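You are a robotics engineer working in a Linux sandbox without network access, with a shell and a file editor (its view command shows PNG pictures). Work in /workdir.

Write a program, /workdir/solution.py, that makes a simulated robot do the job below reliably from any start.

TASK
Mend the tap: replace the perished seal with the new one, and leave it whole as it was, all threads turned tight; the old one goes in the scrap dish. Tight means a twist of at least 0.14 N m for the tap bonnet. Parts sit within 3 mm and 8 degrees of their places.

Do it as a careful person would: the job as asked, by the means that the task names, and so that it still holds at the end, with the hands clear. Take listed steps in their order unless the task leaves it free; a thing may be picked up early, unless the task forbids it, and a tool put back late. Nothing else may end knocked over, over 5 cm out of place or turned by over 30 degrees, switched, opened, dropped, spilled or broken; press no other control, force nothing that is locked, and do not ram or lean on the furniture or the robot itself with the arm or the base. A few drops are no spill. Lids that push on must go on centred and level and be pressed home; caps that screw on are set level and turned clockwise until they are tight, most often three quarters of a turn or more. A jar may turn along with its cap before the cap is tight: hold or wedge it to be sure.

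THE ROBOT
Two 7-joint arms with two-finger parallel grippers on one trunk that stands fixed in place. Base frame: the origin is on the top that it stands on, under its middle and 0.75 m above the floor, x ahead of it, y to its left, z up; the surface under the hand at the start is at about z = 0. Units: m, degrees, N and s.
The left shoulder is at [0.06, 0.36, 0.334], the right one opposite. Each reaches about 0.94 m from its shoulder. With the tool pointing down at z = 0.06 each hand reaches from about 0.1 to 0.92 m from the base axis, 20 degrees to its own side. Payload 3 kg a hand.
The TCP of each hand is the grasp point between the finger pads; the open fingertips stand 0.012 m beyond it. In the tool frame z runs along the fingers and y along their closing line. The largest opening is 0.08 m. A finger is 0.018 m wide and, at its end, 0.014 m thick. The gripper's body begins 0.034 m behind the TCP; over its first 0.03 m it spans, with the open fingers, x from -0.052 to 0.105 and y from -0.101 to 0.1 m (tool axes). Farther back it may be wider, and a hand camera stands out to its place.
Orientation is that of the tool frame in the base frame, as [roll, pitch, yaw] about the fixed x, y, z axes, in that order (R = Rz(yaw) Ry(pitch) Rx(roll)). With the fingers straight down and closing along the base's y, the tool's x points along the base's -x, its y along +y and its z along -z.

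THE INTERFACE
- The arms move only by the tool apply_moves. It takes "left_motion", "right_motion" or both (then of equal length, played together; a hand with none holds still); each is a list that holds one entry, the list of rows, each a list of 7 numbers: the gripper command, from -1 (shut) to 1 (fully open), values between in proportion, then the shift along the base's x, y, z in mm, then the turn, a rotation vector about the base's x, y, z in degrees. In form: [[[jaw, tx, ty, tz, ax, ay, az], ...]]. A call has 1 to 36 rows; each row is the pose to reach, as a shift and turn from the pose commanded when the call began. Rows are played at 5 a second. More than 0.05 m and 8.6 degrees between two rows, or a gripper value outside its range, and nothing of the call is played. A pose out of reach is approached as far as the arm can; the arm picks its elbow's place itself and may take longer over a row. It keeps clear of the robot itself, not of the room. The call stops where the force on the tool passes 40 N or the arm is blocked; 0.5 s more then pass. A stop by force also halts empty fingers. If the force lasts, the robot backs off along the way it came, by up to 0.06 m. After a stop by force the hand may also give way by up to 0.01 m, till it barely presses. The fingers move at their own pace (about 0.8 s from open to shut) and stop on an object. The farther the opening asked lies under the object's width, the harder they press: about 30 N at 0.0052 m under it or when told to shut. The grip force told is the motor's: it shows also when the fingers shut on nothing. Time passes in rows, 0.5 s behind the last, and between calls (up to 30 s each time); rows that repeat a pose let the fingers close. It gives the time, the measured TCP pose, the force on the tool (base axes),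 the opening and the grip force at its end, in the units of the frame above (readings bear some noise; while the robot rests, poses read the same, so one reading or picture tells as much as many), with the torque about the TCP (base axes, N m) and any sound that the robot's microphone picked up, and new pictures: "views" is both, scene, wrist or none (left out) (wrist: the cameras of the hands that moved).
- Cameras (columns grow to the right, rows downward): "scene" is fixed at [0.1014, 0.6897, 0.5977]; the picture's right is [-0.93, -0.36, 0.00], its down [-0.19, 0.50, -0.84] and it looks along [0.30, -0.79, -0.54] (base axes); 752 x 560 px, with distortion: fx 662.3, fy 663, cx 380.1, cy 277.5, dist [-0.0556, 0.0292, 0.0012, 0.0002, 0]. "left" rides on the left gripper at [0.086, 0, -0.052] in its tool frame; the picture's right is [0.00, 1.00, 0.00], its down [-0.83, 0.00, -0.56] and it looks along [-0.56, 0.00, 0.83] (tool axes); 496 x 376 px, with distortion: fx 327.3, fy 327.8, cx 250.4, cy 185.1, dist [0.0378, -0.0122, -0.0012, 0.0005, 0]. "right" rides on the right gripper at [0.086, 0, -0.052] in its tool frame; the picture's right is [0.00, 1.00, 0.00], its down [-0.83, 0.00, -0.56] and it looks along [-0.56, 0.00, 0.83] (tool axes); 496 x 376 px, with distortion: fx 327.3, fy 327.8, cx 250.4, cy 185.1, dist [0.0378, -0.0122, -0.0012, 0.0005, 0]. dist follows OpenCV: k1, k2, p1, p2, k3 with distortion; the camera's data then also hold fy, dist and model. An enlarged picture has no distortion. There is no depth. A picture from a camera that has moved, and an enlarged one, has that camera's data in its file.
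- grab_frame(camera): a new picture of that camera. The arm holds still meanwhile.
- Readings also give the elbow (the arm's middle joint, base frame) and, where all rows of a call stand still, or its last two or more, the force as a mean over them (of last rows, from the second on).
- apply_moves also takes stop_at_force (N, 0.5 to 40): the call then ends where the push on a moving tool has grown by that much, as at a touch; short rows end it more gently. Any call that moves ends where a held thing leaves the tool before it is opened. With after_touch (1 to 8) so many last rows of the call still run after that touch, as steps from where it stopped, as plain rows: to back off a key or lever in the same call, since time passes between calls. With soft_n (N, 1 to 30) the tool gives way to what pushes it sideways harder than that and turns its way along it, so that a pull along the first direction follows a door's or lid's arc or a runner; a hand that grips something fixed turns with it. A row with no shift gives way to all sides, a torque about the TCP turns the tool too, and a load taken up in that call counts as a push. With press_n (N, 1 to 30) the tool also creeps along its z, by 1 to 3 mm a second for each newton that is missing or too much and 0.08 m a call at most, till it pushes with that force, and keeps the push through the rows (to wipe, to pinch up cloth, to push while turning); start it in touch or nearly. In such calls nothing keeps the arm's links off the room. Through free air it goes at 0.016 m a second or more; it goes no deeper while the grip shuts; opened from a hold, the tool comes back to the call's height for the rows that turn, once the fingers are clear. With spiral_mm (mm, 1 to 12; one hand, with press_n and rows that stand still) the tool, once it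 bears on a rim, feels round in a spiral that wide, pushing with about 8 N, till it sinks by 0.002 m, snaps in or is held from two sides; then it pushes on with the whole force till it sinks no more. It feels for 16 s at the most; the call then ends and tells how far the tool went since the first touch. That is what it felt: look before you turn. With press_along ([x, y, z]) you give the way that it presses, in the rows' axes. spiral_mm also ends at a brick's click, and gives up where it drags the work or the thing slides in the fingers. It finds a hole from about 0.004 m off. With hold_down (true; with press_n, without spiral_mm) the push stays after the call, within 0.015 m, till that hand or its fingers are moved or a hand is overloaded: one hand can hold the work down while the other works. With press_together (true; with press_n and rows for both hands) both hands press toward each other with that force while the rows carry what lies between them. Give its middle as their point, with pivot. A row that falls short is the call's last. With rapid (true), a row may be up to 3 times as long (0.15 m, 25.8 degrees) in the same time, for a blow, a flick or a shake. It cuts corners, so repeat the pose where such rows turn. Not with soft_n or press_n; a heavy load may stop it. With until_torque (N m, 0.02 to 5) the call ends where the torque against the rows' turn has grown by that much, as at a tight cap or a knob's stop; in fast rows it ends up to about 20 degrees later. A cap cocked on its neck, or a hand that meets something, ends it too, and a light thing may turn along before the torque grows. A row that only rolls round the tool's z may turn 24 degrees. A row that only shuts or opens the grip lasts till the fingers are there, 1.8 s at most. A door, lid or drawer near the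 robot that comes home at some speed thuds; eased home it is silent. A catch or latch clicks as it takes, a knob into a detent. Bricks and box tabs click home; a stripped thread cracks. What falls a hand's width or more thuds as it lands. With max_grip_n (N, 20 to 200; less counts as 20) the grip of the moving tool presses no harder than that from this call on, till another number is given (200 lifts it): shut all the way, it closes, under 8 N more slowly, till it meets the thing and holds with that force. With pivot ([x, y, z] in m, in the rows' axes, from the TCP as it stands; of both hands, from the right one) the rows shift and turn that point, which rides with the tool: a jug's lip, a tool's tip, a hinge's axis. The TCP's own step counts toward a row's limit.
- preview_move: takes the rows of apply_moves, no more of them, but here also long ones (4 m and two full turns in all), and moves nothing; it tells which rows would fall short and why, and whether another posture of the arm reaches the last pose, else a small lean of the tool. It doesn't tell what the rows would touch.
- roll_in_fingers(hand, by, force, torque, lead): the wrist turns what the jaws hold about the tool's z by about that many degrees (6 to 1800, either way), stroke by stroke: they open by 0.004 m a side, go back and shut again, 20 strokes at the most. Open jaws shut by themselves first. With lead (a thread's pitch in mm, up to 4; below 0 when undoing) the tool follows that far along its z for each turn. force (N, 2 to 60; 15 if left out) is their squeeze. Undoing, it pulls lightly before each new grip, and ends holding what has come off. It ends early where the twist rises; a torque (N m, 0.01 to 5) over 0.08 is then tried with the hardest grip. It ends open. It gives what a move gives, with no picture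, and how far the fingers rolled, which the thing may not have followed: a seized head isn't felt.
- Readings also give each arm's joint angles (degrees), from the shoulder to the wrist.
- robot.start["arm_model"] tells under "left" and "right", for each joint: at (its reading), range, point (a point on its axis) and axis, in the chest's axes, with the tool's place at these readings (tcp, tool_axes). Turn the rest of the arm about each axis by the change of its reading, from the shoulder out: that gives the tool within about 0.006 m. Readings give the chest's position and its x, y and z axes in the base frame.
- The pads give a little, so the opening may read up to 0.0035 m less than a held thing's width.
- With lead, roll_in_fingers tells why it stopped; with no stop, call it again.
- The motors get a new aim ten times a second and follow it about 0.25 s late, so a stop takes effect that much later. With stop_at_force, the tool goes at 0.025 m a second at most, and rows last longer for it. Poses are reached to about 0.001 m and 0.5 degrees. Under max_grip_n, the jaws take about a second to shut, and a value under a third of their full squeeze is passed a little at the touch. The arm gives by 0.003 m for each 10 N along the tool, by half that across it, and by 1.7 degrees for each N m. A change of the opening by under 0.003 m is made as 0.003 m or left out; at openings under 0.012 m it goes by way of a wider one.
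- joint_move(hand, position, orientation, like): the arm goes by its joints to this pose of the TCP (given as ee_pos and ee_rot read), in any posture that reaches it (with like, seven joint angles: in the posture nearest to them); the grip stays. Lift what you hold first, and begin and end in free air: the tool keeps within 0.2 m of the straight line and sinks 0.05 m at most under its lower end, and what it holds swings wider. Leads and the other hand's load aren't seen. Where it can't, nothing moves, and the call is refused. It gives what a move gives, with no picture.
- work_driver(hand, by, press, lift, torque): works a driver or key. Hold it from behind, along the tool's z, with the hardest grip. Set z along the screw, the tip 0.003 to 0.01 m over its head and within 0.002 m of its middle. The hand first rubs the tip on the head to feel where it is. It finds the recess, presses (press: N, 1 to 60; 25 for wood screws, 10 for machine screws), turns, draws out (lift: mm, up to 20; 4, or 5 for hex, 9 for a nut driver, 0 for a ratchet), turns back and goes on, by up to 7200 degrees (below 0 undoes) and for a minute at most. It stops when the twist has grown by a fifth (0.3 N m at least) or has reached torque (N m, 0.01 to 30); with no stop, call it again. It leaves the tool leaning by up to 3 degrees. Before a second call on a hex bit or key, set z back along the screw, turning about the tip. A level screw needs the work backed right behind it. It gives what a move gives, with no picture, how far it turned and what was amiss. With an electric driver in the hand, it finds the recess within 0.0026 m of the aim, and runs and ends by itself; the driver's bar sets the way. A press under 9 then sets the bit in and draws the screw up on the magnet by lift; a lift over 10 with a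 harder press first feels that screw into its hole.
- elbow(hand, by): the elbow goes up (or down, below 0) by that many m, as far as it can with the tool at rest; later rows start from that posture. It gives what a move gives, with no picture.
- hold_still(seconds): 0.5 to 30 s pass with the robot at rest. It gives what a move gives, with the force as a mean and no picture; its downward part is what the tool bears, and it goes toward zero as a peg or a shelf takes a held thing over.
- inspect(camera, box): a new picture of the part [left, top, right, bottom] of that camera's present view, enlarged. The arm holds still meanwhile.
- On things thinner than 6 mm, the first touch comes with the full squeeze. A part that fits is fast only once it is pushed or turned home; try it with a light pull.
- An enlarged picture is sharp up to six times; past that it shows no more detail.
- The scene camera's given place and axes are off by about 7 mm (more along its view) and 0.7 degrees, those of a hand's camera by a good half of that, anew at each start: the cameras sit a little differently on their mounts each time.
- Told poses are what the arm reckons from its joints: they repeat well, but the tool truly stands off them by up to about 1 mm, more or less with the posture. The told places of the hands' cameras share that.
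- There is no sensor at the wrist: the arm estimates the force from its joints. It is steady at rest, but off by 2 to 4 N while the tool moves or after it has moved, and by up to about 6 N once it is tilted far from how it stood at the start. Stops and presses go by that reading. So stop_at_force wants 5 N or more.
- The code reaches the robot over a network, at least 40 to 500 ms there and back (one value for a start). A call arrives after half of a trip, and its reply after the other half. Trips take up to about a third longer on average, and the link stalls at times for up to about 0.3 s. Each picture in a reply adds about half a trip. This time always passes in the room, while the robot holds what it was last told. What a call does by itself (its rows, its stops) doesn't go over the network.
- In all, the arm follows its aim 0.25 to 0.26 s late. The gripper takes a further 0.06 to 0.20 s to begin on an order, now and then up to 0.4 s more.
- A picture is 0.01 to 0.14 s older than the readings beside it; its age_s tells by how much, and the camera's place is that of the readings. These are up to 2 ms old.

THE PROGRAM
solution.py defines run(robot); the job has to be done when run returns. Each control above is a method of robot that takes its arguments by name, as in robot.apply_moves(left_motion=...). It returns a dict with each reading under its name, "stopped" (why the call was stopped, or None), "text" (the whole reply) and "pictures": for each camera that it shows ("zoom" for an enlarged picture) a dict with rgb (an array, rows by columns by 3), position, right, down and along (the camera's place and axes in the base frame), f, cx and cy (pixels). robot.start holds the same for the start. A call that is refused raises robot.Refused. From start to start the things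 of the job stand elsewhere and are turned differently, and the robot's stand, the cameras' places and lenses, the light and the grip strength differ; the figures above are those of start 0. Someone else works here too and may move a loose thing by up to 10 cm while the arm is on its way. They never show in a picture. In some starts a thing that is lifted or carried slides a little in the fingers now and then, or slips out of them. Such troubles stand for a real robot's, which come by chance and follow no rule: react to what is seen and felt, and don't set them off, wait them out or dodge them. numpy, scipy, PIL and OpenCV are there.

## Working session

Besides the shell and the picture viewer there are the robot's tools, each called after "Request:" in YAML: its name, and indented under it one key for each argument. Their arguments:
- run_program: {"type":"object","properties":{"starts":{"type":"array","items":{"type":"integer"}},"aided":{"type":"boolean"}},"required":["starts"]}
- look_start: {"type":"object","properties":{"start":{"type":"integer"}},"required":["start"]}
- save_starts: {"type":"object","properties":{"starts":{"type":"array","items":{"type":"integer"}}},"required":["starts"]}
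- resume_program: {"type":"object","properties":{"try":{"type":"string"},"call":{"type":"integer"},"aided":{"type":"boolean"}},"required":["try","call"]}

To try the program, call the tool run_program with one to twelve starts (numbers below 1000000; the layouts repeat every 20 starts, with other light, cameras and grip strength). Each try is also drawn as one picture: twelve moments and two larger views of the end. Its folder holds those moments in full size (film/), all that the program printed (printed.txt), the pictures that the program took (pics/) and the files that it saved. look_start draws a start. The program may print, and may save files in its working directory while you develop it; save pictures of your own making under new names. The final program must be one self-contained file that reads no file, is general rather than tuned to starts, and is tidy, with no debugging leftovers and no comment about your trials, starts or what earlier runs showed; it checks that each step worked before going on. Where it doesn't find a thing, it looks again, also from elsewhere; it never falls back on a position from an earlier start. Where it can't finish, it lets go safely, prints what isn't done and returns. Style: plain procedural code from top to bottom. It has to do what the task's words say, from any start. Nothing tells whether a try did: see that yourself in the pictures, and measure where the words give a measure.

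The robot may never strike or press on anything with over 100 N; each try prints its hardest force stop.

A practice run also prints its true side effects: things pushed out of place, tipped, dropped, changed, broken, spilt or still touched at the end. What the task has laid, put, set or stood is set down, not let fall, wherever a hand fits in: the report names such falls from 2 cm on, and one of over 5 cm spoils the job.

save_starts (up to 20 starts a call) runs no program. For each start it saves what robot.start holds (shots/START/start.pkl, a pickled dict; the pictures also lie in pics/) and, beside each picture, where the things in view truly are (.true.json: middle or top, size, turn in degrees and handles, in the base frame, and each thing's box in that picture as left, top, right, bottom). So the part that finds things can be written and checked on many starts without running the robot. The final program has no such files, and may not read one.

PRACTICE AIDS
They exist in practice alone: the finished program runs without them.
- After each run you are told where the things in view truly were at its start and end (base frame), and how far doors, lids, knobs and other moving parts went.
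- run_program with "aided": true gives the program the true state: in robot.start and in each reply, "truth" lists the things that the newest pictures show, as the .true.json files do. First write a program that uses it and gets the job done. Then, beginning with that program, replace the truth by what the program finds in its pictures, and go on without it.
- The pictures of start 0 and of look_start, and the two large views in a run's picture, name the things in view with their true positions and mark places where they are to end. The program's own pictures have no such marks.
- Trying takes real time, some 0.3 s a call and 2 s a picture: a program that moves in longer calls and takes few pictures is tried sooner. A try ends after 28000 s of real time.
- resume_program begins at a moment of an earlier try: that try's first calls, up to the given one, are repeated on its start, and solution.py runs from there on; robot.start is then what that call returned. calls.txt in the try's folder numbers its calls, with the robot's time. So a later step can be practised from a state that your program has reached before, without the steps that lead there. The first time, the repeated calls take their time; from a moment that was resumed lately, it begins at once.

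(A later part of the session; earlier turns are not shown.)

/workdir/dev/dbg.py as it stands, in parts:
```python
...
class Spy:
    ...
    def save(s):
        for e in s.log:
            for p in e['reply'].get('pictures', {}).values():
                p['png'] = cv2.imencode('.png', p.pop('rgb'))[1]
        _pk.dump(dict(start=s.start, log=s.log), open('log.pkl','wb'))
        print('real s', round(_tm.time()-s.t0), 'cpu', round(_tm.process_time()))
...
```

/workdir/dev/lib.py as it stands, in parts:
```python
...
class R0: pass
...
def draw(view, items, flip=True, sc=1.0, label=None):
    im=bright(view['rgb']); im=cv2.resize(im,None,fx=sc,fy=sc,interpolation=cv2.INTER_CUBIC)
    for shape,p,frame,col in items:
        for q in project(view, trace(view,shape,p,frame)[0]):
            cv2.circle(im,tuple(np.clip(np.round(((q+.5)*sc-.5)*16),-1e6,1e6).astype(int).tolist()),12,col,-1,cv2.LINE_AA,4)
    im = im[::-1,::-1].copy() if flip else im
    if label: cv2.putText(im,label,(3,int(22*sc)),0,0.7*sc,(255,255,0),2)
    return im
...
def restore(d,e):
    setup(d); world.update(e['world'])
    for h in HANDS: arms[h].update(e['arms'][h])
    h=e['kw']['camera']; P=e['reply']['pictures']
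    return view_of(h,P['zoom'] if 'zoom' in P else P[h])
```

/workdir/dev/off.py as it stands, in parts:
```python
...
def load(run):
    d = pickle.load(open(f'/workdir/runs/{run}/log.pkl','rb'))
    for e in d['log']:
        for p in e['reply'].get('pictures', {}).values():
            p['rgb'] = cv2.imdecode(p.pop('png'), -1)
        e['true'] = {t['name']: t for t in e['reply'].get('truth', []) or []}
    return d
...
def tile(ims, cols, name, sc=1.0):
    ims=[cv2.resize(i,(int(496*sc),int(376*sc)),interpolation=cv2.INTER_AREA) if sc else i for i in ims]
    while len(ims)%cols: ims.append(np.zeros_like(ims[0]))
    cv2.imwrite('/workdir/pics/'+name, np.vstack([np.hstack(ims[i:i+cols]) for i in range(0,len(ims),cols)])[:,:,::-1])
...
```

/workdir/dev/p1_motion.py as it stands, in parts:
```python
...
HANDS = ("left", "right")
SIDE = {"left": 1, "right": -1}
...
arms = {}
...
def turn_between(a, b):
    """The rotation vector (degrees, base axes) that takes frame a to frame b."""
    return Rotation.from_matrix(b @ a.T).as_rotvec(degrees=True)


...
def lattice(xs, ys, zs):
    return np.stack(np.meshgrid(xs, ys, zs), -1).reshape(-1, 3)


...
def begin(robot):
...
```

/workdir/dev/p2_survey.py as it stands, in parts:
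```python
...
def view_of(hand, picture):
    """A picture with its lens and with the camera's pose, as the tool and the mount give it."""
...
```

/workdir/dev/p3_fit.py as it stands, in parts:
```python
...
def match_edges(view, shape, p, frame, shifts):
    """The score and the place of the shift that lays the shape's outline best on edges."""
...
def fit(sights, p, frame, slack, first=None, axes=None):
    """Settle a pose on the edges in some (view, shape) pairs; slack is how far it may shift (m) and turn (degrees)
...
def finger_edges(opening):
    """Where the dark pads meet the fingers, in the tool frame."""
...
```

View /workdir/pics/tile.png

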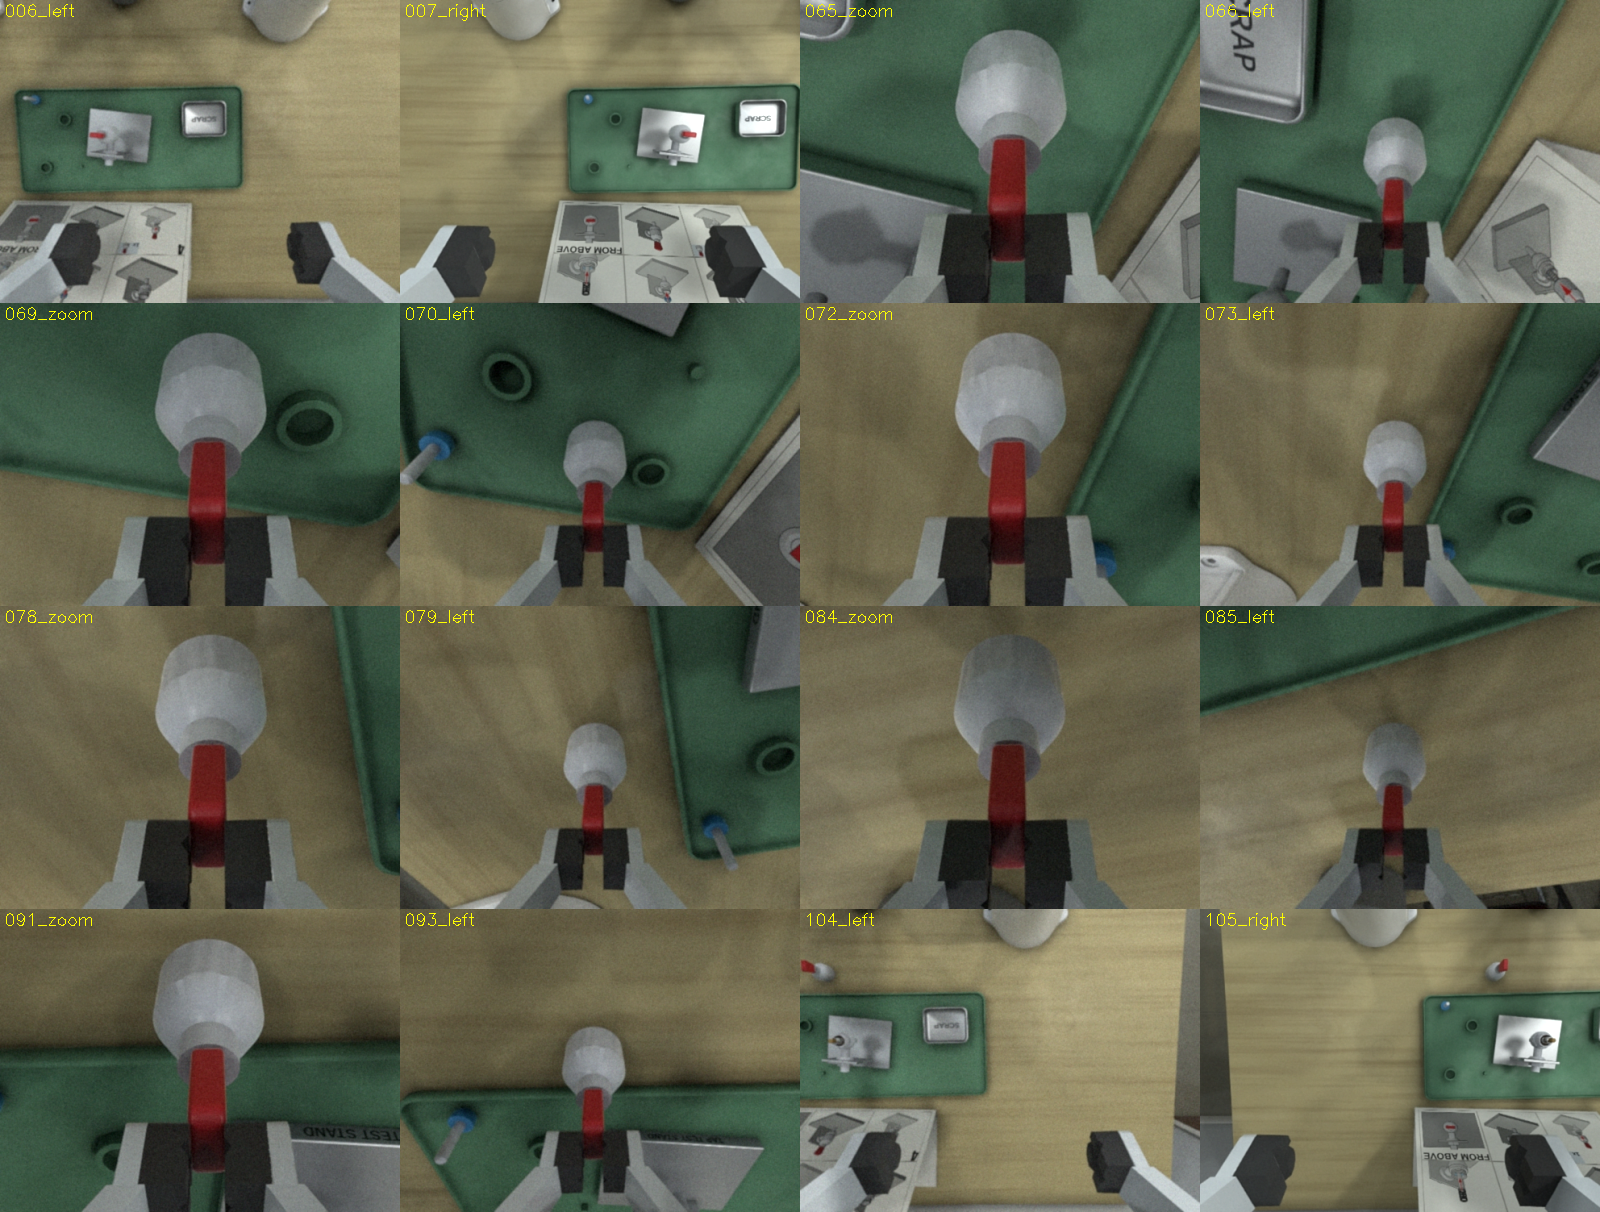

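Request:
run_program:
  starts: [40]
  aided: true

```text
start 40: the program ran to its end; ended at 729 s after 434 calls; force stops 0; side effects: none; picture: runs/041_start40/film.png
truly, at the start (base frame, m): tap stand middle [0.346, -0.018, 0.049], turned -97.0 degrees; new seal middle [0.262, -0.203, 0.028], turned -134.0 degrees; tap bonnet middle [0.339, -0.017, 0.117], turned -97.0 degrees; tap scrap top [0.306, 0.179, 0.009], turned -89.0 degrees; tap leaflet middle [0.598, -0.063, 0.133], turned -91.0 degrees; tap kit tray middle [0.354, 0.01, 0.007], turned -89.0 degrees
truly, at the end (base frame, m): tap stand middle [0.347, -0.02, 0.049], turned -95.0 degrees; new seal middle [0.369, -0.052, 0.025], turned -178.0 degrees; tap spring middle [0.369, -0.047, 0.024], turned -179.0 degrees; tap bonnet middle [0.417, 0.336, 0.036], turned -170.0 degrees; perished seal middle [0.307, 0.18, 0.032], turned -96.0 degrees; tap scrap top [0.306, 0.179, 0.009], turned -89.0 degrees
Trouble: the bonnet is not where it was
Trouble: the bonnet is not where it was
Not done: screw the bonnet on tight
real s 1241 cpu 99
```

```bash
cd /workdir; grep -n "" runs/041_start40/trace.txt | sed -n 50,135p | cut -c1-210
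```

```text
50:#42 90s bring/pick/unscrew/regrip/roll l [0.3414, -0.0192, 0.1467] [-179.9, -0.2, -8.8] F [-0.6, 0.6, -0.1] Tz 0.06 o 0.0357 0.1 j [14, 8, 39, 143, -10, 32, -128] 
51:#43 91s bring/pick/unscrew/regrip/go l [0.3421, -0.0181, 0.1466] [-179.9, -0.1, -7.6] F [0.2, 0.5, 0.4] Tz 0.08 o 0.0357 0.0 j [14, 8, 38, 143, -10, 32, -128] 
52:#44 93s bring/pick/unscrew/regrip/jaws l [0.3419, -0.0196, 0.1465] [-179.9, -0.2, -7.7] F [1.2, -0.4, 0.1] Tz 0.08 o 0.0088 24.9 j [14, 8, 38, 143, -10, 32, -127] 
53:#45 96s bring/pick/unscrew/wind/roll l [0.34, -0.0178, 0.1472] [-179.8, -0.6, 110.8] F [-5.1, 3.7, 0.3] Tz -0.07 o 0.0088 25.3 j [25, 7, 27, 143, -6, 32, -12] 
54:#46 97s bring/pick/unscrew/holds_fast/shift/go l [0.3407, -0.0183, 0.1506] [-179.6, -0.6, 110.9] F [-2.1, 2.8, -2.3] Tz -0.03 o 0.0088 25.3 j [25, 6, 28, 142, -5, 33, -12] 
55:#47 100s bring/pick/shift/go l [0.3417, -0.0189, 0.2325] [-179.9, -0.1, 110.6] F [1.0, -1.4, 0.2] Tz 0.03 o 0.0088 24.6 j [25, -5, 28, 140, 4, 45, -19] 
56:#48 104s bring/put/travel l [0.4042, 0.1356, 0.1097] [179.9, 0.2, 105.0] F [-0.2, -0.1, -1.2] Tz 0.15 o 0.0088 24.9 j [17, 4, 15, 154, -3, 21, -40] 
57:#49 bring/put/has_slid/zoom inspect left
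58:   n hold 0.17 [ 4.3  -0.03 23.73]
59:#50 bring/put/wide grab_frame left
60:   n spot 0.94 0.0
61:#51 106s bring/put/set_down/go l [0.4042, 0.1354, 0.0772] [179.9, 0.2, 105.0] F [0.6, 1.2, 0.8] Tz 0.03 o 0.0088 24.8 j [18, 11, 13, 154, -8, 16, -36] 
62:#52 110s bring/put/set_down/go l [0.4046, 0.1359, 0.065] [179.9, 0.2, 105.0] F [0.2, -0.9, -1.3] Tz 0.12 o 0.0088 24.8 j [19, 13, 12, 153, -10, 14, -35] STOP
63:   n set [ 0.6 -0.1  0. ]
64:#53 111s bring/put/set_down/release/jaws l [0.4047, 0.1359, 0.0649] [179.9, 0.2, 105.0] F [0.3, -0.9, -1.2] Tz 0.12 o 0.0248 0.0 j [19, 13, 12, 153, -10, 14, -35] 
65:#54 113s bring/put/set_down/release/shift/go l [0.4037, 0.1362, 0.1093] [179.9, 0.2, 105.0] F [0.8, -0.8, -1.2] Tz -0.12 o 0.0248 0.1 j [17, 4, 16, 155, -3, 21, -40] 
66:#55 114s bring/look_at/travel l [0.4034, 0.1363, 0.1113] [-179.9, -0.3, 105.0] F [0.2, -1.0, -1.1] Tz -0.06 o 0.0598 0.1 j [17, 4, 16, 154, -3, 22, -40] 
67:#56 bring/look_at/zoom inspect left
68:   n bonnet 0.62
69:   n plan spring left ('straight', 0) 0.26 1.31 aside
70:#57 117s bring/look_at/travel l [0.3407, -0.0192, 0.1689] [180.0, -0.3, 105.0] F [-0.6, 0.0, 0.1] Tz 0.08 o 0.0598 0.1 j [28, 3, 25, 142, -3, 35, -20] 
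71:#58 bring/look_at/is_seated/zoom inspect left
72:   n tap 0.37 [ 3.59 -4.35]
73:   n seated 0.61
74:   n plan spring left ('straight', 0) 0.25 1.3 aside
75:#59 119s bring/pick/travel l [0.3451, -0.023, 0.153] [180.0, 0.1, 105.0] F [-0.2, 0.2, -0.9] Tz 0.04 o 0.0297 0.1 j [28, 6, 25, 142, -5, 32, -18] 
76:#60 123s bring/pick/go l [0.3452, -0.0234, 0.1074] [180.0, 0.1, 105.0] F [1.6, -0.2, -1.3] Tz 0.06 o 0.0297 0.1 j [30, 14, 22, 142, -12, 26, -13] 
77:#61 124s bring/pick/jaws l [0.344, -0.0235, 0.1078] [-179.9, 0.1, 105.0] F [-2.3, -1.2, -0.1] Tz 0.05 o 0.0129 24.8 j [30, 14, 22, 142, -11, 26, -13] 
78:#62 127s bring/pick/shift/go l [0.344, -0.0236, 0.1881] [180.0, 0.1, 105.0] F [-0.4, 0.1, -1.1] Tz -0.1 o 0.0129 25.0 j [28, 1, 26, 141, -1, 38, -21] 
79:#63 130s bring/put/travel l [0.368, -0.1641, 0.0713] [179.8, -0.1, 44.9] F [-0.7, -0.6, 0.3] Tz 0.18 o 0.0129 25.3 j [33, 37, 26, 113, -27, 36, -58] 
80:#64 bring/put/wide grab_frame left
81:   n spot 1.0 0.0
82:#65 133s bring/put/set_down/go l [0.3676, -0.164, 0.0382] [179.8, -0.1, 45.0] F [0.3, -1.3, 1.0] Tz 0.18 o 0.0129 25.0 j [35, 41, 24, 112, -29, 34, -56] 
83:#66 136s bring/put/set_down/go l [0.3675, -0.1645, 0.0248] [179.8, -0.1, 45.0] F [-0.7, 0.7, 0.1] Tz 0.04 o 0.0129 25.1 j [36, 42, 23, 111, -30, 32, -56] STOP
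84:   n set [-0.5 -0.5 -1.2]
85:#67 137s bring/put/set_down/release/jaws l [0.3675, -0.1645, 0.0248] [179.8, -0.1, 45.0] F [-0.5, 0.5, -0.4] Tz 0.02 o 0.029 0.0 j [36, 42, 23, 111, -30, 32, -56] 
86:#68 139s bring/put/set_down/release/shift/go l [0.3678, -0.1639, 0.0704] [179.8, -0.1, 44.9] F [0.7, 0.4, 1.6] Tz 0.02 o 0.029 0.0 j [33, 37, 26, 113, -27, 36, -58] 
87:#69 141s bring/look_at/travel l [0.3682, -0.1634, 0.0862] [-179.7, -0.2, 45.0] F [0.3, -0.3, -1.0] Tz 0.09 o 0.0598 0.0 j [32, 35, 28, 113, -26, 38, -59] 
88:#70 bring/look_at/zoom inspect left
89:   n spring 0.65
90:   n plan old seal right ('straight', 0) 0.83 0.11 dish
91:#71 149s bring/look_at/travel/park l [0.3998, 0.5596, 0.4201] [-179.9, 0.3, 179.9] F [0.4, -1.3, 0.5] Tz 0.09 o 0.0598 0.0 j [-27, -30, -3, 135, -1, 74, -29] 
92:#72 155s bring/look_at/travel r [0.3443, -0.0227, 0.1683] [-179.8, -0.4, -180.0] F [-1.0, 0.2, 0.1] Tz 0.35 o 0.0598 0.1 j [16, -2, 34, 148, 2, 34, 48] 
93:#73 bring/look_at/is_seated/zoom inspect right
94:   n tap 0.59 [-4.52  3.72]
95:   n seated 1.0 0.71 0.12
96:   n stem 0.6
97:   n plan old seal right ('straight', 0) 0.23 0.11 dish
98:#74 157s bring/pick/travel r [0.3403, -0.0189, 0.1532] [-179.9, -0.4, -179.9] F [0.5, 2.4, 2.8] Tz 0.24 o 0.0241 0.0 j [16, 1, 35, 148, -1, 31, 51] 
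99:#75 160s bring/pick/go r [0.3405, -0.0196, 0.1081] [179.9, 0.1, -180.0] F [-0.5, -0.3, 0.2] Tz 0.15 o 0.0241 0.1 j [17, 10, 31, 149, -12, 24, 59] 
100:#76 163s bring/pick/jaws r [0.3404, -0.0196, 0.108] [179.9, 0.1, -180.0] F [-0.5, -0.4, 0.2] Tz 0.14 o 0.0063 19.9 j [17, 10, 31, 149, -12, 24, 59] 
101:#77 165s bring/pick/shift/go r [0.3399, -0.0194, 0.1882] [179.9, 0.1, -179.9] F [0.9, 0.4, -1.7] Tz 0.09 o 0.0063 20.2 j [17, -5, 34, 148, 5, 36, 47] 
102:#78 169s bring/put/travel r [0.3075, 0.1797, 0.0866] [180.0, 0.1, -179.9] F [0.3, -2.1, 0.4] Tz 0.13 o 0.0063 20.0 j [38, 33, 27, 117, -25, 36, 82] 
103:#79 bring/put/has_slid/zoom inspect right
104:   n hold 0.55 [-0.   0.  -0.2]
105:#80 bring/put/wide grab_frame right
106:   n dish 0.57
107:   n spot 0.0 0.0017
108:#81 172s bring/put/set_down/go r [0.3076, 0.1798, 0.054] [180.0, 0.1, -179.9] F [1.4, 1.6, 0.5] Tz 0.21 o 0.0063 20.1 j [40, 37, 25, 116, -28, 33, 84] 
109:#82 175s bring/put/set_down/go r [0.3077, 0.1799, 0.0422] [180.0, 0.1, -179.9] F [1.5, 2.6, 2.0] Tz 0.05 o 0.0063 20.0 j [39, 39, 25, 115, -30, 33, 85] STOP
110:   n set [0.29 0.04 0.2 ]
111:#83 176s bring/put/set_down/release/jaws r [0.3077, 0.1799, 0.0422] [180.0, 0.1, -179.9] F [1.7, 2.6, 1.5] Tz 0.03 o 0.0224 0.0 j [39, 39, 25, 115, -30, 33, 85] 
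112:#84 177s bring/put/set_down/release/shift/go r [0.3068, 0.1795, 0.0876] [180.0, 0.1, -179.9] F [2.4, 0.7, -0.9] Tz 0.0 o 0.0224 0.1 j [37, 33, 29, 117, -26, 36, 83] 
113:#85 179s bring/look_at/travel r [0.3074, 0.1796, 0.1019] [179.9, 0.1, -179.9] F [1.4, 2.0, 0.8] Tz 0.07 o 0.0602 0.1 j [36, 31, 30, 117, -25, 38, 82] 
114:#86 bring/look_at/zoom inspect right
115:   n old seal 0.58
116:   n plan new seal left ('straight', 0) 0.88 0.19 tap
117:#87 187s bring/look_at/travel/park r [0.4, -0.5603, 0.4194] [179.9, -0.3, -179.9] F [1.7, 0.0, -0.8] Tz 0.27 o 0.0602 0.1 j [-3, -32, -22, 135, -12, 76, -20] 
118:#88 194s bring/look_at/travel l [0.2661, -0.1931, 0.0975] [-179.7, 0.3, 119.9] F [-0.3, -1.2, 0.3] Tz 0.18 o 0.0598 0.0 j [26, 38, 44, 116, -40, 41, 35] 
119:#89 bring/look_at/zoom inspect left
120:   n new seal 0.69
121:#90 196s bring/look_at/travel l [0.267, -0.2056, 0.0951] [179.8, -0.1, 119.9] F [-1.1, 1.7, -1.1] Tz 0.02 o 0.0598 0.1 j [27, 40, 44, 113, -41, 44, 36] 
122:#91 bring/look_at/zoom inspect left
123:   n new seal 0.69
124:   n plan new seal left ('straight', 0) 0.28 0.19 tap
125:#92 198s bring/pick/travel l [0.2662, -0.2037, 0.0831] [179.8, 0.0, 119.9] F [0.7, -0.4, -0.1] Tz 0.09 o 0.0241 0.0 j [28, 41, 43, 113, -42, 42, 37] 
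126:#93 202s bring/pick/go l [0.2662, -0.204, 0.0386] [179.8, 0.0, 119.9] F [0.4, -0.9, -0.6] Tz 0.12 o 0.0241 0.0 j [31, 46, 39, 112, -46, 39, 39] 
127:#94 204s bring/pick/jaws l [0.2655, -0.2047, 0.0397] [-179.6, 0.0, 119.9] F [-1.2, -0.6, 2.8] Tz 0.06 o 0.0059 25.2 j [31, 46, 39, 112, -45, 39, 38] 
128:#95 206s bring/pick/shift/go l [0.266, -0.2036, 0.0984] [-179.7, 0.0, 119.9] F [1.1, -0.9, 0.6] Tz -0.04 o 0.0059 24.8 j [27, 39, 44, 114, -40, 43, 35] 
129:#96 209s bring/put/travel l [0.3404, -0.0197, 0.1879] [179.9, 0.1, 120.3] F [-0.6, 0.3, -1.4] Tz -0.11 o 0.0059 25.6 j [-24, 2, 78, 142, -3, 37, -4] 
130:#97 bring/put/has_slid/zoom inspect left
131:   n hold 0.24 [-0.   0.   1.4]
132:#98 bring/put/insert/zoom inspect left
133:   n tap 0.49 [ 3.08 -1.16]
134:#99 212s bring/put/insert/go l [0.3434, -0.0208, 0.1335] [179.9, 0.1, 120.3] F [0.9, -0.6, -0.4] Tz 0.08 o 0.0059 24.5 j [-8, 17, 59, 141, -27, 33, 13] 
135:#100 215s bring/put/insert/go l [0.3437, -0.021, 0.1236] [179.9, 0.1, 120.3] F [0.8, 0.7, 1.0] Tz 0.12 o 0.0059 25.5 j [-6, 18, 56, 141, -30, 32, 15] STOP
```

```bash
cd /workdir && sed -n 1,22p runs/041_start40/trace.txt | cut -c1-200; cat dev/lib.py; grep -n "def calibrate" -A14 dev/p3_fit.py; cat dev/reg.py
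```

```text
#1 1s bring/get_bearings/shift/go l [0.6183, 0.2015, 0.3816] [-180.0, 0.0, 180.0] F [0.0, 0.0, 0.0] Tz 0.01 o 0.0801 0.0 j [11, 4, 5, 106, 0, 70, 16] 
#2 2s bring/get_bearings/shift/go r [0.4753, -0.2416, 0.3298] [179.9, 0.0, 180.0] F [1.0, 1.9, -2.1] Tz -0.04 o 0.0801 0.1 j [5, -20, 10, 140, 4, 60, 13] 
#3 5s bring/get_bearings/survey l [0.3746, 0.1694, 0.5301] [-179.9, -30.0, 179.9] F [0.3, 0.6, -1.7] Tz 0.02 o 0.0801 0.0 j [14, -15, 7, 104, 14, 119, 25] 
#4 8s bring/get_bearings/survey r [0.3749, -0.1702, 0.5307] [179.7, -29.8, 180.0] F [1.6, -0.9, -1.5] Tz 0.18 o 0.0801 0.1 j [9, -16, 12, 104, 15, 119, 24] 
#5 bring/get_bearings/survey/wide grab_frame left
#6 bring/get_bearings/survey/wide grab_frame right
   n plate 0.73
   n dish 0.64
#7 14s bring/get_bearings/look_at/travel/park r [0.3997, -0.5605, 0.4204] [-180.0, -0.3, -179.9] F [0.2, 2.1, -1.2] Tz 0.12 o 0.0801 0.0 j [-5, -32, -20, 135, -11, 76, -20] 
#8 18s bring/get_bearings/look_at/travel l [0.3309, -0.0133, 0.1874] [179.8, -0.3, -179.8] F [-1.3, -0.3, 0.0] Tz 0.11 o 0.0598 0.0 j [22, -1, 33, 144, 1, 37, 53] 
#9 bring/get_bearings/look_at/is_seated/zoom inspect left
   n tap 0.51 [ 9.67 -0.91]
   n plate 0.72
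   n dish 0.65
   n plan bonnet left ('straight', 0) 0.27 0.76 aside
#10 24s bring/look_at/travel l [0.3406, -0.0138, 0.1868] [-179.9, 0.0, 97.0] F [-0.1, -0.8, -0.4] Tz 0.11 o 0.0598 0.1 j [22, 0, 31, 143, 0, 37, -30] 
#11 bring/look_at/is_seated/zoom inspect left
   n tap 0.48 [ 0.5  -4.63]
   n plan bonnet left ('straight', 0) 0.2 0.77 aside
#12 26s bring/pick/travel l [0.3411, -0.0191, 0.1862] [-179.9, 0.0, 83.9] F [-1.1, -0.2, 0.5] Tz 0.1 o 0.0248 0.2 j [22, 1, 31, 142, -1, 37, -42] 
#13 30s bring/pick/go l [0.3412, -0.0187, 0.1409] [-179.9, 0.0, 83.9] F [0.2, 1.9, 0.8] Tz -0.01 o 0.0248 0.0 j [23, 8, 30, 143, -8, 30, -37] 
#14 32s bring/pick/jaws l [0.3387, -0.0187, 0.1402] [180.0, 0.0, 83.7] F [-2.1, -0.1, -0.5] Tz -0.07 o 0.0088 25.1 j [23, 8, 30, 143, -8, 30, -37] 
import sys, glob; sys.path.insert(0,'/workdir/dev')
from off import *
for f in sorted(glob.glob('/workdir/dev/p[1-9]_*.py')):
    exec(compile(open(f).read(), f, 'exec'), globals())
class R0: pass
NOTES=[]
def note(*a): NOTES.append(a)
def setup(d):
    r=R0(); r.start=d['start']; begin(r)
def tool_of(view):
    frame = view['axes'] @ CAM_AXES_T
    return view['position'] - frame @ np.array([0.086,0,-0.052]), frame
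def draw(view, items, flip=True, sc=1.0, label=None):
    im=bright(view['rgb']); im=cv2.resize(im,None,fx=sc,fy=sc,interpolation=cv2.INTER_CUBIC)
    for shape,p,frame,col in items:
        for q in project(view, trace(view,shape,p,frame)[0]):
            cv2.circle(im,tuple(np.clip(np.round(((q+.5)*sc-.5)*16),-1e6,1e6).astype(int).tolist()),12,col,-1,cv2.LINE_AA,4)
    im = im[::-1,::-1].copy() if flip else im
    if label: cv2.putText(im,label,(3,int(22*sc)),0,0.7*sc,(255,255,0),2)
    return im
def pose_of(reply,h):
    return np.array(reply[h+'_ee_pos']), Rotation.from_euler('xyz',reply[h+'_ee_rot'],degrees=True).as_matrix()
NM={'bonnet':'tap bonnet','spring':'tap spring','old seal':'perished seal','new seal':'new seal'}
HT={'bonnet':.072,'spring':.022,'old seal':.046,'new seal':.046}
def zooms(pat, cache={}):
    """All tagged zooms with calibrated views."""
    out=[]
    for r in runs(pat):
        d=load(r); setup(d); e=d['log'][1]; take_in(e['reply'])
        vs=[view_of(h,e['reply']['pictures'][h]) for h in HANDS]; [calibrate(v) for v in vs]; read_bench(vs)
        T={t['name']:t for t in d['start']['truth']}; T={**{k:v for k,v in all_true(d).items() if k in ('scrap dish','tap stand','tap kit tray')},**T}; tap=np.array(T['tap bonnet']['centre']) if 'tap bonnet' in T else None
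        for e in d['log']:
            if 'left_ee_pos' in e['reply']: take_in(e['reply'])
            T.update(e['true'])
            if tap is None and 'tap bonnet' in T: tap=np.array(T['tap bonnet']['centre'])
            if 'zoom' in e['reply'].get('pictures',{}):
                h=e['kw']['camera']
                if h=='scene': continue
                out.append(dict(run=r,n=e['n'],tag=e.get('tag',''),view=view_of(h,e['reply']['pictures']['zoom']),T=dict(T),hand=h,p=arms[h]['p'],frame=arms[h]['frame'],opening=arms[h]['opening'],cast=arms[h]['cast'],tap=tap))
    return out
def tfoot(z,name): return np.array(z['T'][NM[name]]['centre'])-Z*HT[name]/2
def true_world(z):
    T=z['T']; arms.setdefault(z['hand'],{})['cast']=z['cast']
    for k,n in (('plate','tap stand'),('dish','scrap dish'),('tray','tap kit tray')):
        world[k]=at_height(T[n]['centre'],0),turn(Z,T[n]['yaw']+90)
    world['tap']=at_height(z['tap'],0)

def all_true(d):
    T={t['name']:t for t in d['start'].get('truth',[])}
    for e in d['log']: T.update(e['true'])
    return T
def restore(d,e):
    setup(d); world.update(e['world'])
    for h in HANDS: arms[h].update(e['arms'][h])
    h=e['kw']['camera']; P=e['reply']['pictures']
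    return view_of(h,P['zoom'] if 'zoom' in P else P[h])
134:def calibrate(view):
135-    """Correct the camera's mount so that it shows the fingers where they are."""
136-    arm = arms[view["hand"]]
137-    fingers = finger_edges(arm["opening"])
138-    steps = np.linspace(-0.009, 0.009, 19)
139-    first = match_edges(view, fingers, arm["p"], arm["frame"], lattice(steps, steps, steps))[1]
140-    p, frame, found = fit([(view, fingers)], arm["p"], arm["frame"], [0.005] * 3 + [0.4] * 3, first)
141-    if found > 0.45:
142-        arm["calibrated"] = True
143-        mount(view, (view["position"] - p) @ frame, frame.T @ view["axes"])
144-
145-
146-def true_up(view, shape, p, frame):
147-    """Swing the camera's mount about the fingers till a far view shows a shape where it was found from close by."""
148-    score, (seen, _) = find_level(view, shape, p, [heading(frame[:, 0])], 0.012, 0.001)
"""Regression: perception on stored pictures and planning on random cases."""
import sys; sys.argv=['',3,1]
from t24 import *
for i in range(5):
    r,name,loc,way=case(rng); print(sequence(name,'dish' if name=='old seal' else 'tap'))
    h=handiest(world['tap']); arms[h]['held']=None; print(len(route(h,rest(h))), np.round(viewpoint(h,world['tap']+.1*Z,30)[0],4))
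for r in runs('039_start2[48]'):
    d=load(r); wides=[]
    for e in d['log']:
        if not e['reply'].get('pictures'): continue
        v=restore(d,e); NOTES.clear()
        if e['who'].endswith('look_at/zoom'):
            name=min(world['parts'],key=lambda n:apart(middle(n,world['parts'][n]),v['tool'][0])); s,p=sight([v],name,middle(name,world['parts'][name])); print(e['n'],name,round(float(s),4),p and np.round(p[0],5))
        elif e['who'].endswith('is_seated/zoom'):
            find_tap(v); print(e['n'],[bool(shows_in_tap(v,n)) for n in ('spring','old seal','new seal')],np.round(world['tap'],5),NOTES[1:])
        elif e['who'].endswith('survey/wide'):
            wides.append(v)
            if len(wides)==2: print(e['n'],read_bench(wides),np.round(world['dish'][0],5),len(world['bumps']),world['wall']); wides=[]
```

```bash
cd /workdir/dev && export OMP_NUM_THREADS=1 OPENBLAS_NUM_THREADS=1; cat off.py; ls ../shots | wc -l; cat > t40.py <<'E'
from lib import *
d=load('041_start40'); ims=[]
for e in d['log'][4:6]:
    v=restore(d,e); h=v['hand']; arm=arms[h]
    fingers=finger_edges(arm['opening']); steps=np.linspace(-.009,.009,19)
    s,first=match_edges(v,fingers,arm['p'],arm['frame'],lattice(steps,steps,steps))
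    p,frame,found=fit([(v,fingers)],arm['p'],arm['frame'],[.005]*3+[.4]*3,first)
    print(h,s,1000*(first-arm['p'])@arm['frame'],1000*(p-arm['p'])@arm['frame'],turn_between(arm['frame'],frame),found)
    im=draw(v,[(fingers,p,frame,(255,0,255)),(fingers,arm['p'],arm['frame'],(0,255,0))],flip=False,sc=3)
    ims.append(im[760:])
tile(ims,1,'show.png',1.0)
E
python t40.py
```

```text
import pickle, glob, types, sys, time, os
import numpy as np, cv2
def load(run):
    d = pickle.load(open(f'/workdir/runs/{run}/log.pkl','rb'))
    for e in d['log']:
        for p in e['reply'].get('pictures', {}).values():
            p['rgb'] = cv2.imdecode(p.pop('png'), -1)
        e['true'] = {t['name']: t for t in e['reply'].get('truth', []) or []}
    return d
def runs(pat):
    return sorted((os.path.basename(p) for p in glob.glob(f'/workdir/runs/{pat}') if os.path.exists(p+'/log.pkl')), key=lambda s:(s[:3], int(s.split('start')[1])))
def tile(ims, cols, name, sc=1.0):
    ims=[cv2.resize(i,(int(496*sc),int(376*sc)),interpolation=cv2.INTER_AREA) if sc else i for i in ims]
    while len(ims)%cols: ims.append(np.zeros_like(ims[0]))
    cv2.imwrite('/workdir/pics/'+name, np.vstack([np.hstack(ims[i:i+cols]) for i in range(0,len(ims),cols)])[:,:,::-1])
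def bright(rgb): return (255*(rgb/255.)**0.75).astype(np.uint8)
np.set_printoptions(precision=4, suppress=True, linewidth=200)
20
left 0.6576863 [-3.143  -5.9888  7.4334] [-2.1716 -6.0426  6.974 ] [-0.3446  0.0972  0.3045] 0.628710573723305
right 0.88633764 [ 3.1003 -1.0032  0.6179] [ 3.2546 -0.8849  0.4815] [-0.0304 -0.0356  0.0197] 0.9543188130799539
```

View /workdir/pics/show.png

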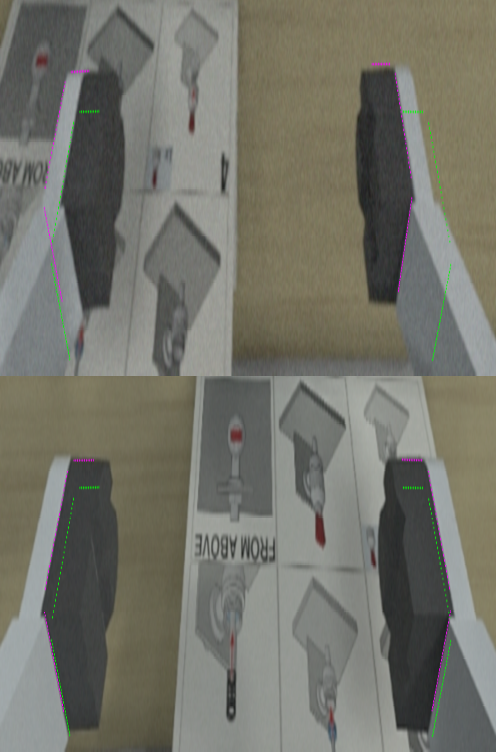

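Request:
save_starts:
  starts: [1000,1001,1002,1003,1004,1005,1006,1007,1008,1009,1010,1011,1012,1013,1014,1015,1016,1017,1018,1019]

```text
shots/1000: start.pkl, pics/000_scene.true.json, pics/000_right.true.json, pics/000_left.true.json
shots/1001: start.pkl, pics/000_scene.true.json, pics/000_right.true.json, pics/000_left.true.json
shots/1002: start.pkl, pics/000_scene.true.json, pics/000_right.true.json, pics/000_left.true.json
shots/1003: start.pkl, pics/000_scene.true.json, pics/000_right.true.json, pics/000_left.true.json
shots/1004: start.pkl, pics/000_scene.true.json, pics/000_right.true.json, pics/000_left.true.json
shots/1005: start.pkl, pics/000_scene.true.json, pics/000_right.true.json, pics/000_left.true.json
shots/1006: start.pkl, pics/000_scene.true.json, pics/000_right.true.json, pics/000_left.true.json
shots/1007: start.pkl, pics/000_scene.true.json, pics/000_right.true.json, pics/000_left.true.json
shots/1008: start.pkl, pics/000_scene.true.json, pics/000_right.true.json, pics/000_left.true.json
shots/1009: start.pkl, pics/000_scene.true.json, pics/000_right.true.json, pics/000_left.true.json
shots/1010: start.pkl, pics/000_scene.true.json, pics/000_right.true.json, pics/000_left.true.json
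shots/1011: start.pkl, pics/000_scene.true.json, pics/000_right.true.json, pics/000_left.true.json
shots/1012: start.pkl, pics/000_scene.true.json, pics/000_right.true.json, pics/000_left.true.json
shots/1013: start.pkl, pics/000_scene.true.json, pics/000_right.true.json, pics/000_left.true.json
shots/1014: start.pkl, pics/000_scene.true.json, pics/000_right.true.json, pics/000_left.true.json
shots/1015: start.pkl, pics/000_scene.true.json, pics/000_right.true.json, pics/000_left.true.json
shots/1016: start.pkl, pics/000_scene.true.json, pics/000_right.true.json, pics/000_left.true.json
shots/1017: start.pkl, pics/000_scene.true.json, pics/000_right.true.json, pics/000_left.true.json
shots/1018: start.pkl, pics/000_scene.true.json, pics/000_right.true.json, pics/000_left.true.json
shots/1019: start.pkl, pics/000_scene.true.json, pics/000_right.true.json, pics/000_left.true.json
```

```bash
cd /workdir/dev && export OMP_NUM_THREADS=1 OPENBLAS_NUM_THREADS=1; sed -i 's/np.linspace(-.009,.009,19)/np.linspace(-.016,.016,31)/' t40.py && python t40.py
```

```text
left 0.8456673 [-6.7969 -4.248   9.6317] [-6.226  -3.7299 10.0644] [-0.1878  0.1297  0.1718] 0.9517738282206605
right 0.8802039 [ 3.307  -1.0701  0.6591] [ 3.2527 -0.8862  0.4773] [-0.0271 -0.0291  0.0192] 0.9550262967940526
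```

Request:
save_starts:
  starts: [1020,1021,1022,1023,1024,1025,1026,1027,1028,1029,1030,1031,1032,1033,1034,1035,1036,1037,1038,1039]

```text
shots/1020: start.pkl, pics/000_scene.true.json, pics/000_right.true.json, pics/000_left.true.json
shots/1021: start.pkl, pics/000_scene.true.json, pics/000_right.true.json, pics/000_left.true.json
shots/1022: start.pkl, pics/000_scene.true.json, pics/000_right.true.json, pics/000_left.true.json
shots/1023: start.pkl, pics/000_scene.true.json, pics/000_right.true.json, pics/000_left.true.json
shots/1024: start.pkl, pics/000_scene.true.json, pics/000_right.true.json, pics/000_left.true.json
shots/1025: start.pkl, pics/000_scene.true.json, pics/000_right.true.json, pics/000_left.true.json
shots/1026: start.pkl, pics/000_scene.true.json, pics/000_right.true.json, pics/000_left.true.json
shots/1027: start.pkl, pics/000_scene.true.json, pics/000_right.true.json, pics/000_left.true.json
shots/1028: start.pkl, pics/000_scene.true.json, pics/000_right.true.json, pics/000_left.true.json
shots/1029: start.pkl, pics/000_scene.true.json, pics/000_right.true.json, pics/000_left.true.json
shots/1030: start.pkl, pics/000_scene.true.json, pics/000_right.true.json, pics/000_left.true.json
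shots/1031: start.pkl, pics/000_scene.true.json, pics/000_right.true.json, pics/000_left.true.json
shots/1032: start.pkl, pics/000_scene.true.json, pics/000_right.true.json, pics/000_left.true.json
shots/1033: start.pkl, pics/000_scene.true.json, pics/000_right.true.json, pics/000_left.true.json
shots/1034: start.pkl, pics/000_scene.true.json, pics/000_right.true.json, pics/000_left.true.json
shots/1035: start.pkl, pics/000_scene.true.json, pics/000_right.true.json, pics/000_left.true.json
shots/1036: start.pkl, pics/000_scene.true.json, pics/000_right.true.json, pics/000_left.true.json
shots/1037: start.pkl, pics/000_scene.true.json, pics/000_right.true.json, pics/000_left.true.json
shots/1038: start.pkl, pics/000_scene.true.json, pics/000_right.true.json, pics/000_left.true.json
shots/1039: start.pkl, pics/000_scene.true.json, pics/000_right.true.json, pics/000_left.true.json
```

Request:
save_starts:
  starts: [1040,1041,1042,1043,1044,1045,1046,1047,1048,1049,1050,1051,1052,1053,1054,1055,1056,1057,1058,1059]

```text
shots/1040: start.pkl, pics/000_scene.true.json, pics/000_right.true.json, pics/000_left.true.json
shots/1041: start.pkl, pics/000_scene.true.json, pics/000_right.true.json, pics/000_left.true.json
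shots/1042: start.pkl, pics/000_scene.true.json, pics/000_right.true.json, pics/000_left.true.json
shots/1043: start.pkl, pics/000_scene.true.json, pics/000_right.true.json, pics/000_left.true.json
shots/1044: start.pkl, pics/000_scene.true.json, pics/000_right.true.json, pics/000_left.true.json
shots/1045: start.pkl, pics/000_scene.true.json, pics/000_right.true.json, pics/000_left.true.json
shots/1046: start.pkl, pics/000_scene.true.json, pics/000_right.true.json, pics/000_left.true.json
shots/1047: start.pkl, pics/000_scene.true.json, pics/000_right.true.json, pics/000_left.true.json
shots/1048: start.pkl, pics/000_scene.true.json, pics/000_right.true.json, pics/000_left.true.json
shots/1049: start.pkl, pics/000_scene.true.json, pics/000_right.true.json, pics/000_left.true.json
shots/1050: start.pkl, pics/000_scene.true.json, pics/000_right.true.json, pics/000_left.true.json
shots/1051: start.pkl, pics/000_scene.true.json, pics/000_right.true.json, pics/000_left.true.json
shots/1052: start.pkl, pics/000_scene.true.json, pics/000_right.true.json, pics/000_left.true.json
shots/1053: start.pkl, pics/000_scene.true.json, pics/000_right.true.json, pics/000_left.true.json
shots/1054: start.pkl, pics/000_scene.true.json, pics/000_right.true.json, pics/000_left.true.json
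shots/1055: start.pkl, pics/000_scene.true.json, pics/000_right.true.json, pics/000_left.true.json
shots/1056: start.pkl, pics/000_scene.true.json, pics/000_right.true.json, pics/000_left.true.json
shots/1057: start.pkl, pics/000_scene.true.json, pics/000_right.true.json, pics/000_left.true.json
shots/1058: start.pkl, pics/000_scene.true.json, pics/000_right.true.json, pics/000_left.true.json
shots/1059: start.pkl, pics/000_scene.true.json, pics/000_right.true.json, pics/000_left.true.json
```

Request:
save_starts:
  starts: [1060,1061,1062,1063,1064,1065,1066,1067,1068,1069,1070,1071,1072,1073,1074,1075,1076,1077,1078,1079]

```text
shots/1060: start.pkl, pics/000_scene.true.json, pics/000_right.true.json, pics/000_left.true.json
shots/1061: start.pkl, pics/000_scene.true.json, pics/000_right.true.json, pics/000_left.true.json
shots/1062: start.pkl, pics/000_scene.true.json, pics/000_right.true.json, pics/000_left.true.json
shots/1063: start.pkl, pics/000_scene.true.json, pics/000_right.true.json, pics/000_left.true.json
shots/1064: start.pkl, pics/000_scene.true.json, pics/000_right.true.json, pics/000_left.true.json
shots/1065: start.pkl, pics/000_scene.true.json, pics/000_right.true.json, pics/000_left.true.json
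shots/1066: start.pkl, pics/000_scene.true.json, pics/000_right.true.json, pics/000_left.true.json
shots/1067: start.pkl, pics/000_scene.true.json, pics/000_right.true.json, pics/000_left.true.json
shots/1068: start.pkl, pics/000_scene.true.json, pics/000_right.true.json, pics/000_left.true.json
shots/1069: start.pkl, pics/000_scene.true.json, pics/000_right.true.json, pics/000_left.true.json
shots/1070: start.pkl, pics/000_scene.true.json, pics/000_right.true.json, pics/000_left.true.json
shots/1071: start.pkl, pics/000_scene.true.json, pics/000_right.true.json, pics/000_left.true.json
shots/1072: start.pkl, pics/000_scene.true.json, pics/000_right.true.json, pics/000_left.true.json
shots/1073: start.pkl, pics/000_scene.true.json, pics/000_right.true.json, pics/000_left.true.json
shots/1074: start.pkl, pics/000_scene.true.json, pics/000_right.true.json, pics/000_left.true.json
shots/1075: start.pkl, pics/000_scene.true.json, pics/000_right.true.json, pics/000_left.true.json
shots/1076: start.pkl, pics/000_scene.true.json, pics/000_right.true.json, pics/000_left.true.json
shots/1077: start.pkl, pics/000_scene.true.json, pics/000_right.true.json, pics/000_left.true.json
shots/1078: start.pkl, pics/000_scene.true.json, pics/000_right.true.json, pics/000_left.true.json
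shots/1079: start.pkl, pics/000_scene.true.json, pics/000_right.true.json, pics/000_left.true.json
```

Request:
save_starts:
  starts: [1080,1081,1082,1083,1084,1085,1086,1087,1088,1089,1090,1091,1092,1093,1094,1095,1096,1097,1098,1099]

```text
shots/1080: start.pkl, pics/000_scene.true.json, pics/000_right.true.json, pics/000_left.true.json
shots/1081: start.pkl, pics/000_scene.true.json, pics/000_right.true.json, pics/000_left.true.json
shots/1082: start.pkl, pics/000_scene.true.json, pics/000_right.true.json, pics/000_left.true.json
shots/1083: start.pkl, pics/000_scene.true.json, pics/000_right.true.json, pics/000_left.true.json
shots/1084: start.pkl, pics/000_scene.true.json, pics/000_right.true.json, pics/000_left.true.json
shots/1085: start.pkl, pics/000_scene.true.json, pics/000_right.true.json, pics/000_left.true.json
shots/1086: start.pkl, pics/000_scene.true.json, pics/000_right.true.json, pics/000_left.true.json
shots/1087: start.pkl, pics/000_scene.true.json, pics/000_right.true.json, pics/000_left.true.json
shots/1088: start.pkl, pics/000_scene.true.json, pics/000_right.true.json, pics/000_left.true.json
shots/1089: start.pkl, pics/000_scene.true.json, pics/000_right.true.json, pics/000_left.true.json
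shots/1090: start.pkl, pics/000_scene.true.json, pics/000_right.true.json, pics/000_left.true.json
shots/1091: start.pkl, pics/000_scene.true.json, pics/000_right.true.json, pics/000_left.true.json
shots/1092: start.pkl, pics/000_scene.true.json, pics/000_right.true.json, pics/000_left.true.json
shots/1093: start.pkl, pics/000_scene.true.json, pics/000_right.true.json, pics/000_left.true.json
shots/1094: start.pkl, pics/000_scene.true.json, pics/000_right.true.json, pics/000_left.true.json
shots/1095: start.pkl, pics/000_scene.true.json, pics/000_right.true.json, pics/000_left.true.json
shots/1096: start.pkl, pics/000_scene.true.json, pics/000_right.true.json, pics/000_left.true.json
shots/1097: start.pkl, pics/000_scene.true.json, pics/000_right.true.json, pics/000_left.true.json
shots/1098: start.pkl, pics/000_scene.true.json, pics/000_right.true.json, pics/000_left.true.json
shots/1099: start.pkl, pics/000_scene.true.json, pics/000_right.true.json, pics/000_left.true.json
```

```bash
cd /workdir/dev && export OMP_NUM_THREADS=1 OPENBLAS_NUM_THREADS=1; cat > t41.py <<'E'
from lib import *
rows=[]
for s in sorted(map(int,os.listdir('../shots'))):
    r=R0(); r.start=pickle.load(open(f'../shots/{s}/start.pkl','rb')); begin(r)
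    for h in HANDS:
        v=view_of(h,r.start['pictures'][h]); arm=arms[h]; t=time.time()
        fingers=finger_edges(arm['opening']); a=np.arange(-.012,.0121,.001); b=np.arange(-.021,.0211,.001)
        sc,first=match_edges(v,fingers,arm['p'],arm['frame'],lattice(a,a,b)@v['axes'].T)
        p,frame,found=fit([(v,fingers)],arm['p'],arm['frame'],[.005]*3+[.4]*3,first)
        rows.append([s,SIDE[h],sc,found,*(1000*(p-arm['p'])@v['axes']),*(turn_between(arm['frame'],frame)@v['axes']),time.time()-t])
R=np.array(rows); np.set_printoptions(precision=2)
print(R[:,2:].mean(0),R[:,2:].std(0),R[:,2:].min(0),R[:,2:].max(0),sep='\n'); print(R[np.argsort(R[:,3])[:8]]); print(R[np.argsort(R[:,2])[:8]]); print(R[np.argsort(-np.linalg.norm(R[:,4:7],axis=1))[:10]])
np.save('calib.npy',R)
E
python t41.py
```

```text
[ 0.81  0.89  0.02  0.62  1.54 -0.01 -0.01  0.02  0.41]
[0.08 0.11 2.52 2.51 4.93 0.04 0.13 0.21 0.04]
[  0.46   0.53  -8.97  -5.05 -11.11  -0.15  -0.39  -0.68   0.35]
[ 0.89  0.98  5.76  8.03 11.44  0.12  0.3   0.54  0.61]
[[1034.     -1.      0.46    0.53   -2.43    3.68  -11.08    0.01   -0.06   -0.1     0.39]
 [1066.      1.      0.49    0.54    2.17    8.03   -1.21   -0.02   -0.06   -0.14    0.4 ]
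 [1063.     -1.      0.54    0.54   -4.24    0.86   -8.9     0.03   -0.06   -0.23    0.4 ]
 [1094.      1.      0.58    0.54   -1.07   -0.18  -11.11    0.01    0.04   -0.      0.37]
 [1095.     -1.      0.61    0.55    2.56    2.17   -5.82    0.01    0.1     0.27    0.45]
 [1018.      1.      0.56    0.55    2.32    4.2    -3.16    0.01   -0.06    0.01    0.39]
 [1088.     -1.      0.6     0.56    1.56    5.34   -0.81    0.03   -0.09   -0.02    0.37]
 [1074.     -1.      0.62    0.6    -0.82    1.57   -6.39    0.04   -0.05   -0.11    0.45]]
[[1034.     -1.      0.46    0.53   -2.43    3.68  -11.08    0.01   -0.06   -0.1     0.39]
 [1066.      1.      0.49    0.54    2.17    8.03   -1.21   -0.02   -0.06   -0.14    0.4 ]
 [1063.     -1.      0.54    0.54   -4.24    0.86   -8.9     0.03   -0.06   -0.23    0.4 ]
 [1018.      1.      0.56    0.55    2.32    4.2    -3.16    0.01   -0.06    0.01    0.39]
 [1094.      1.      0.58    0.54   -1.07   -0.18  -11.11    0.01    0.04   -0.      0.37]
 [1062.     -1.      0.59    0.64   -3.82    4.87   -0.73   -0.01    0.19    0.45    0.39]
 [1088.     -1.      0.6     0.56    1.56    5.34   -0.81    0.03   -0.09   -0.02    0.37]
 [1086.     -1.      0.61    0.62   -2.71    7.69    3.28    0.01    0.01    0.06    0.4 ]]
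[[1075.      1.      0.84    0.93    2.9    -3.96   11.3     0.06    0.09   -0.      0.44]
 [1036.     -1.      0.86    0.94   -0.74    3.78   11.31    0.02   -0.13   -0.19    0.4 ]
 [1034.     -1.      0.46    0.53   -2.43    3.68  -11.08    0.01   -0.06   -0.1     0.39]
 [1054.      1.      0.86    0.96   -2.58   -1.35   11.44    0.07    0.01    0.13    0.42]
 [1099.     -1.      0.84    0.91    1.96   -2.16   11.43    0.07    0.09    0.22    0.37]
 [1065.      1.      0.72    0.74    2.4    -3.04  -11.1    -0.01   -0.05    0.12    0.48]
 [1032.     -1.      0.83    0.96   -5.26    3.59    9.55    0.06   -0.19   -0.06    0.38]
 [   6.     -1.      0.83    0.87    0.84   -4.59  -10.49    0.      0.      0.06    0.36]
 [1024.      1.      0.85    0.96    2.32   -0.58   11.15    0.04    0.15    0.09    0.39]
 [1070.     -1.      0.86    0.9     1.28   -5.04  -10.11    0.01   -0.11   -0.02    0.39]]
```

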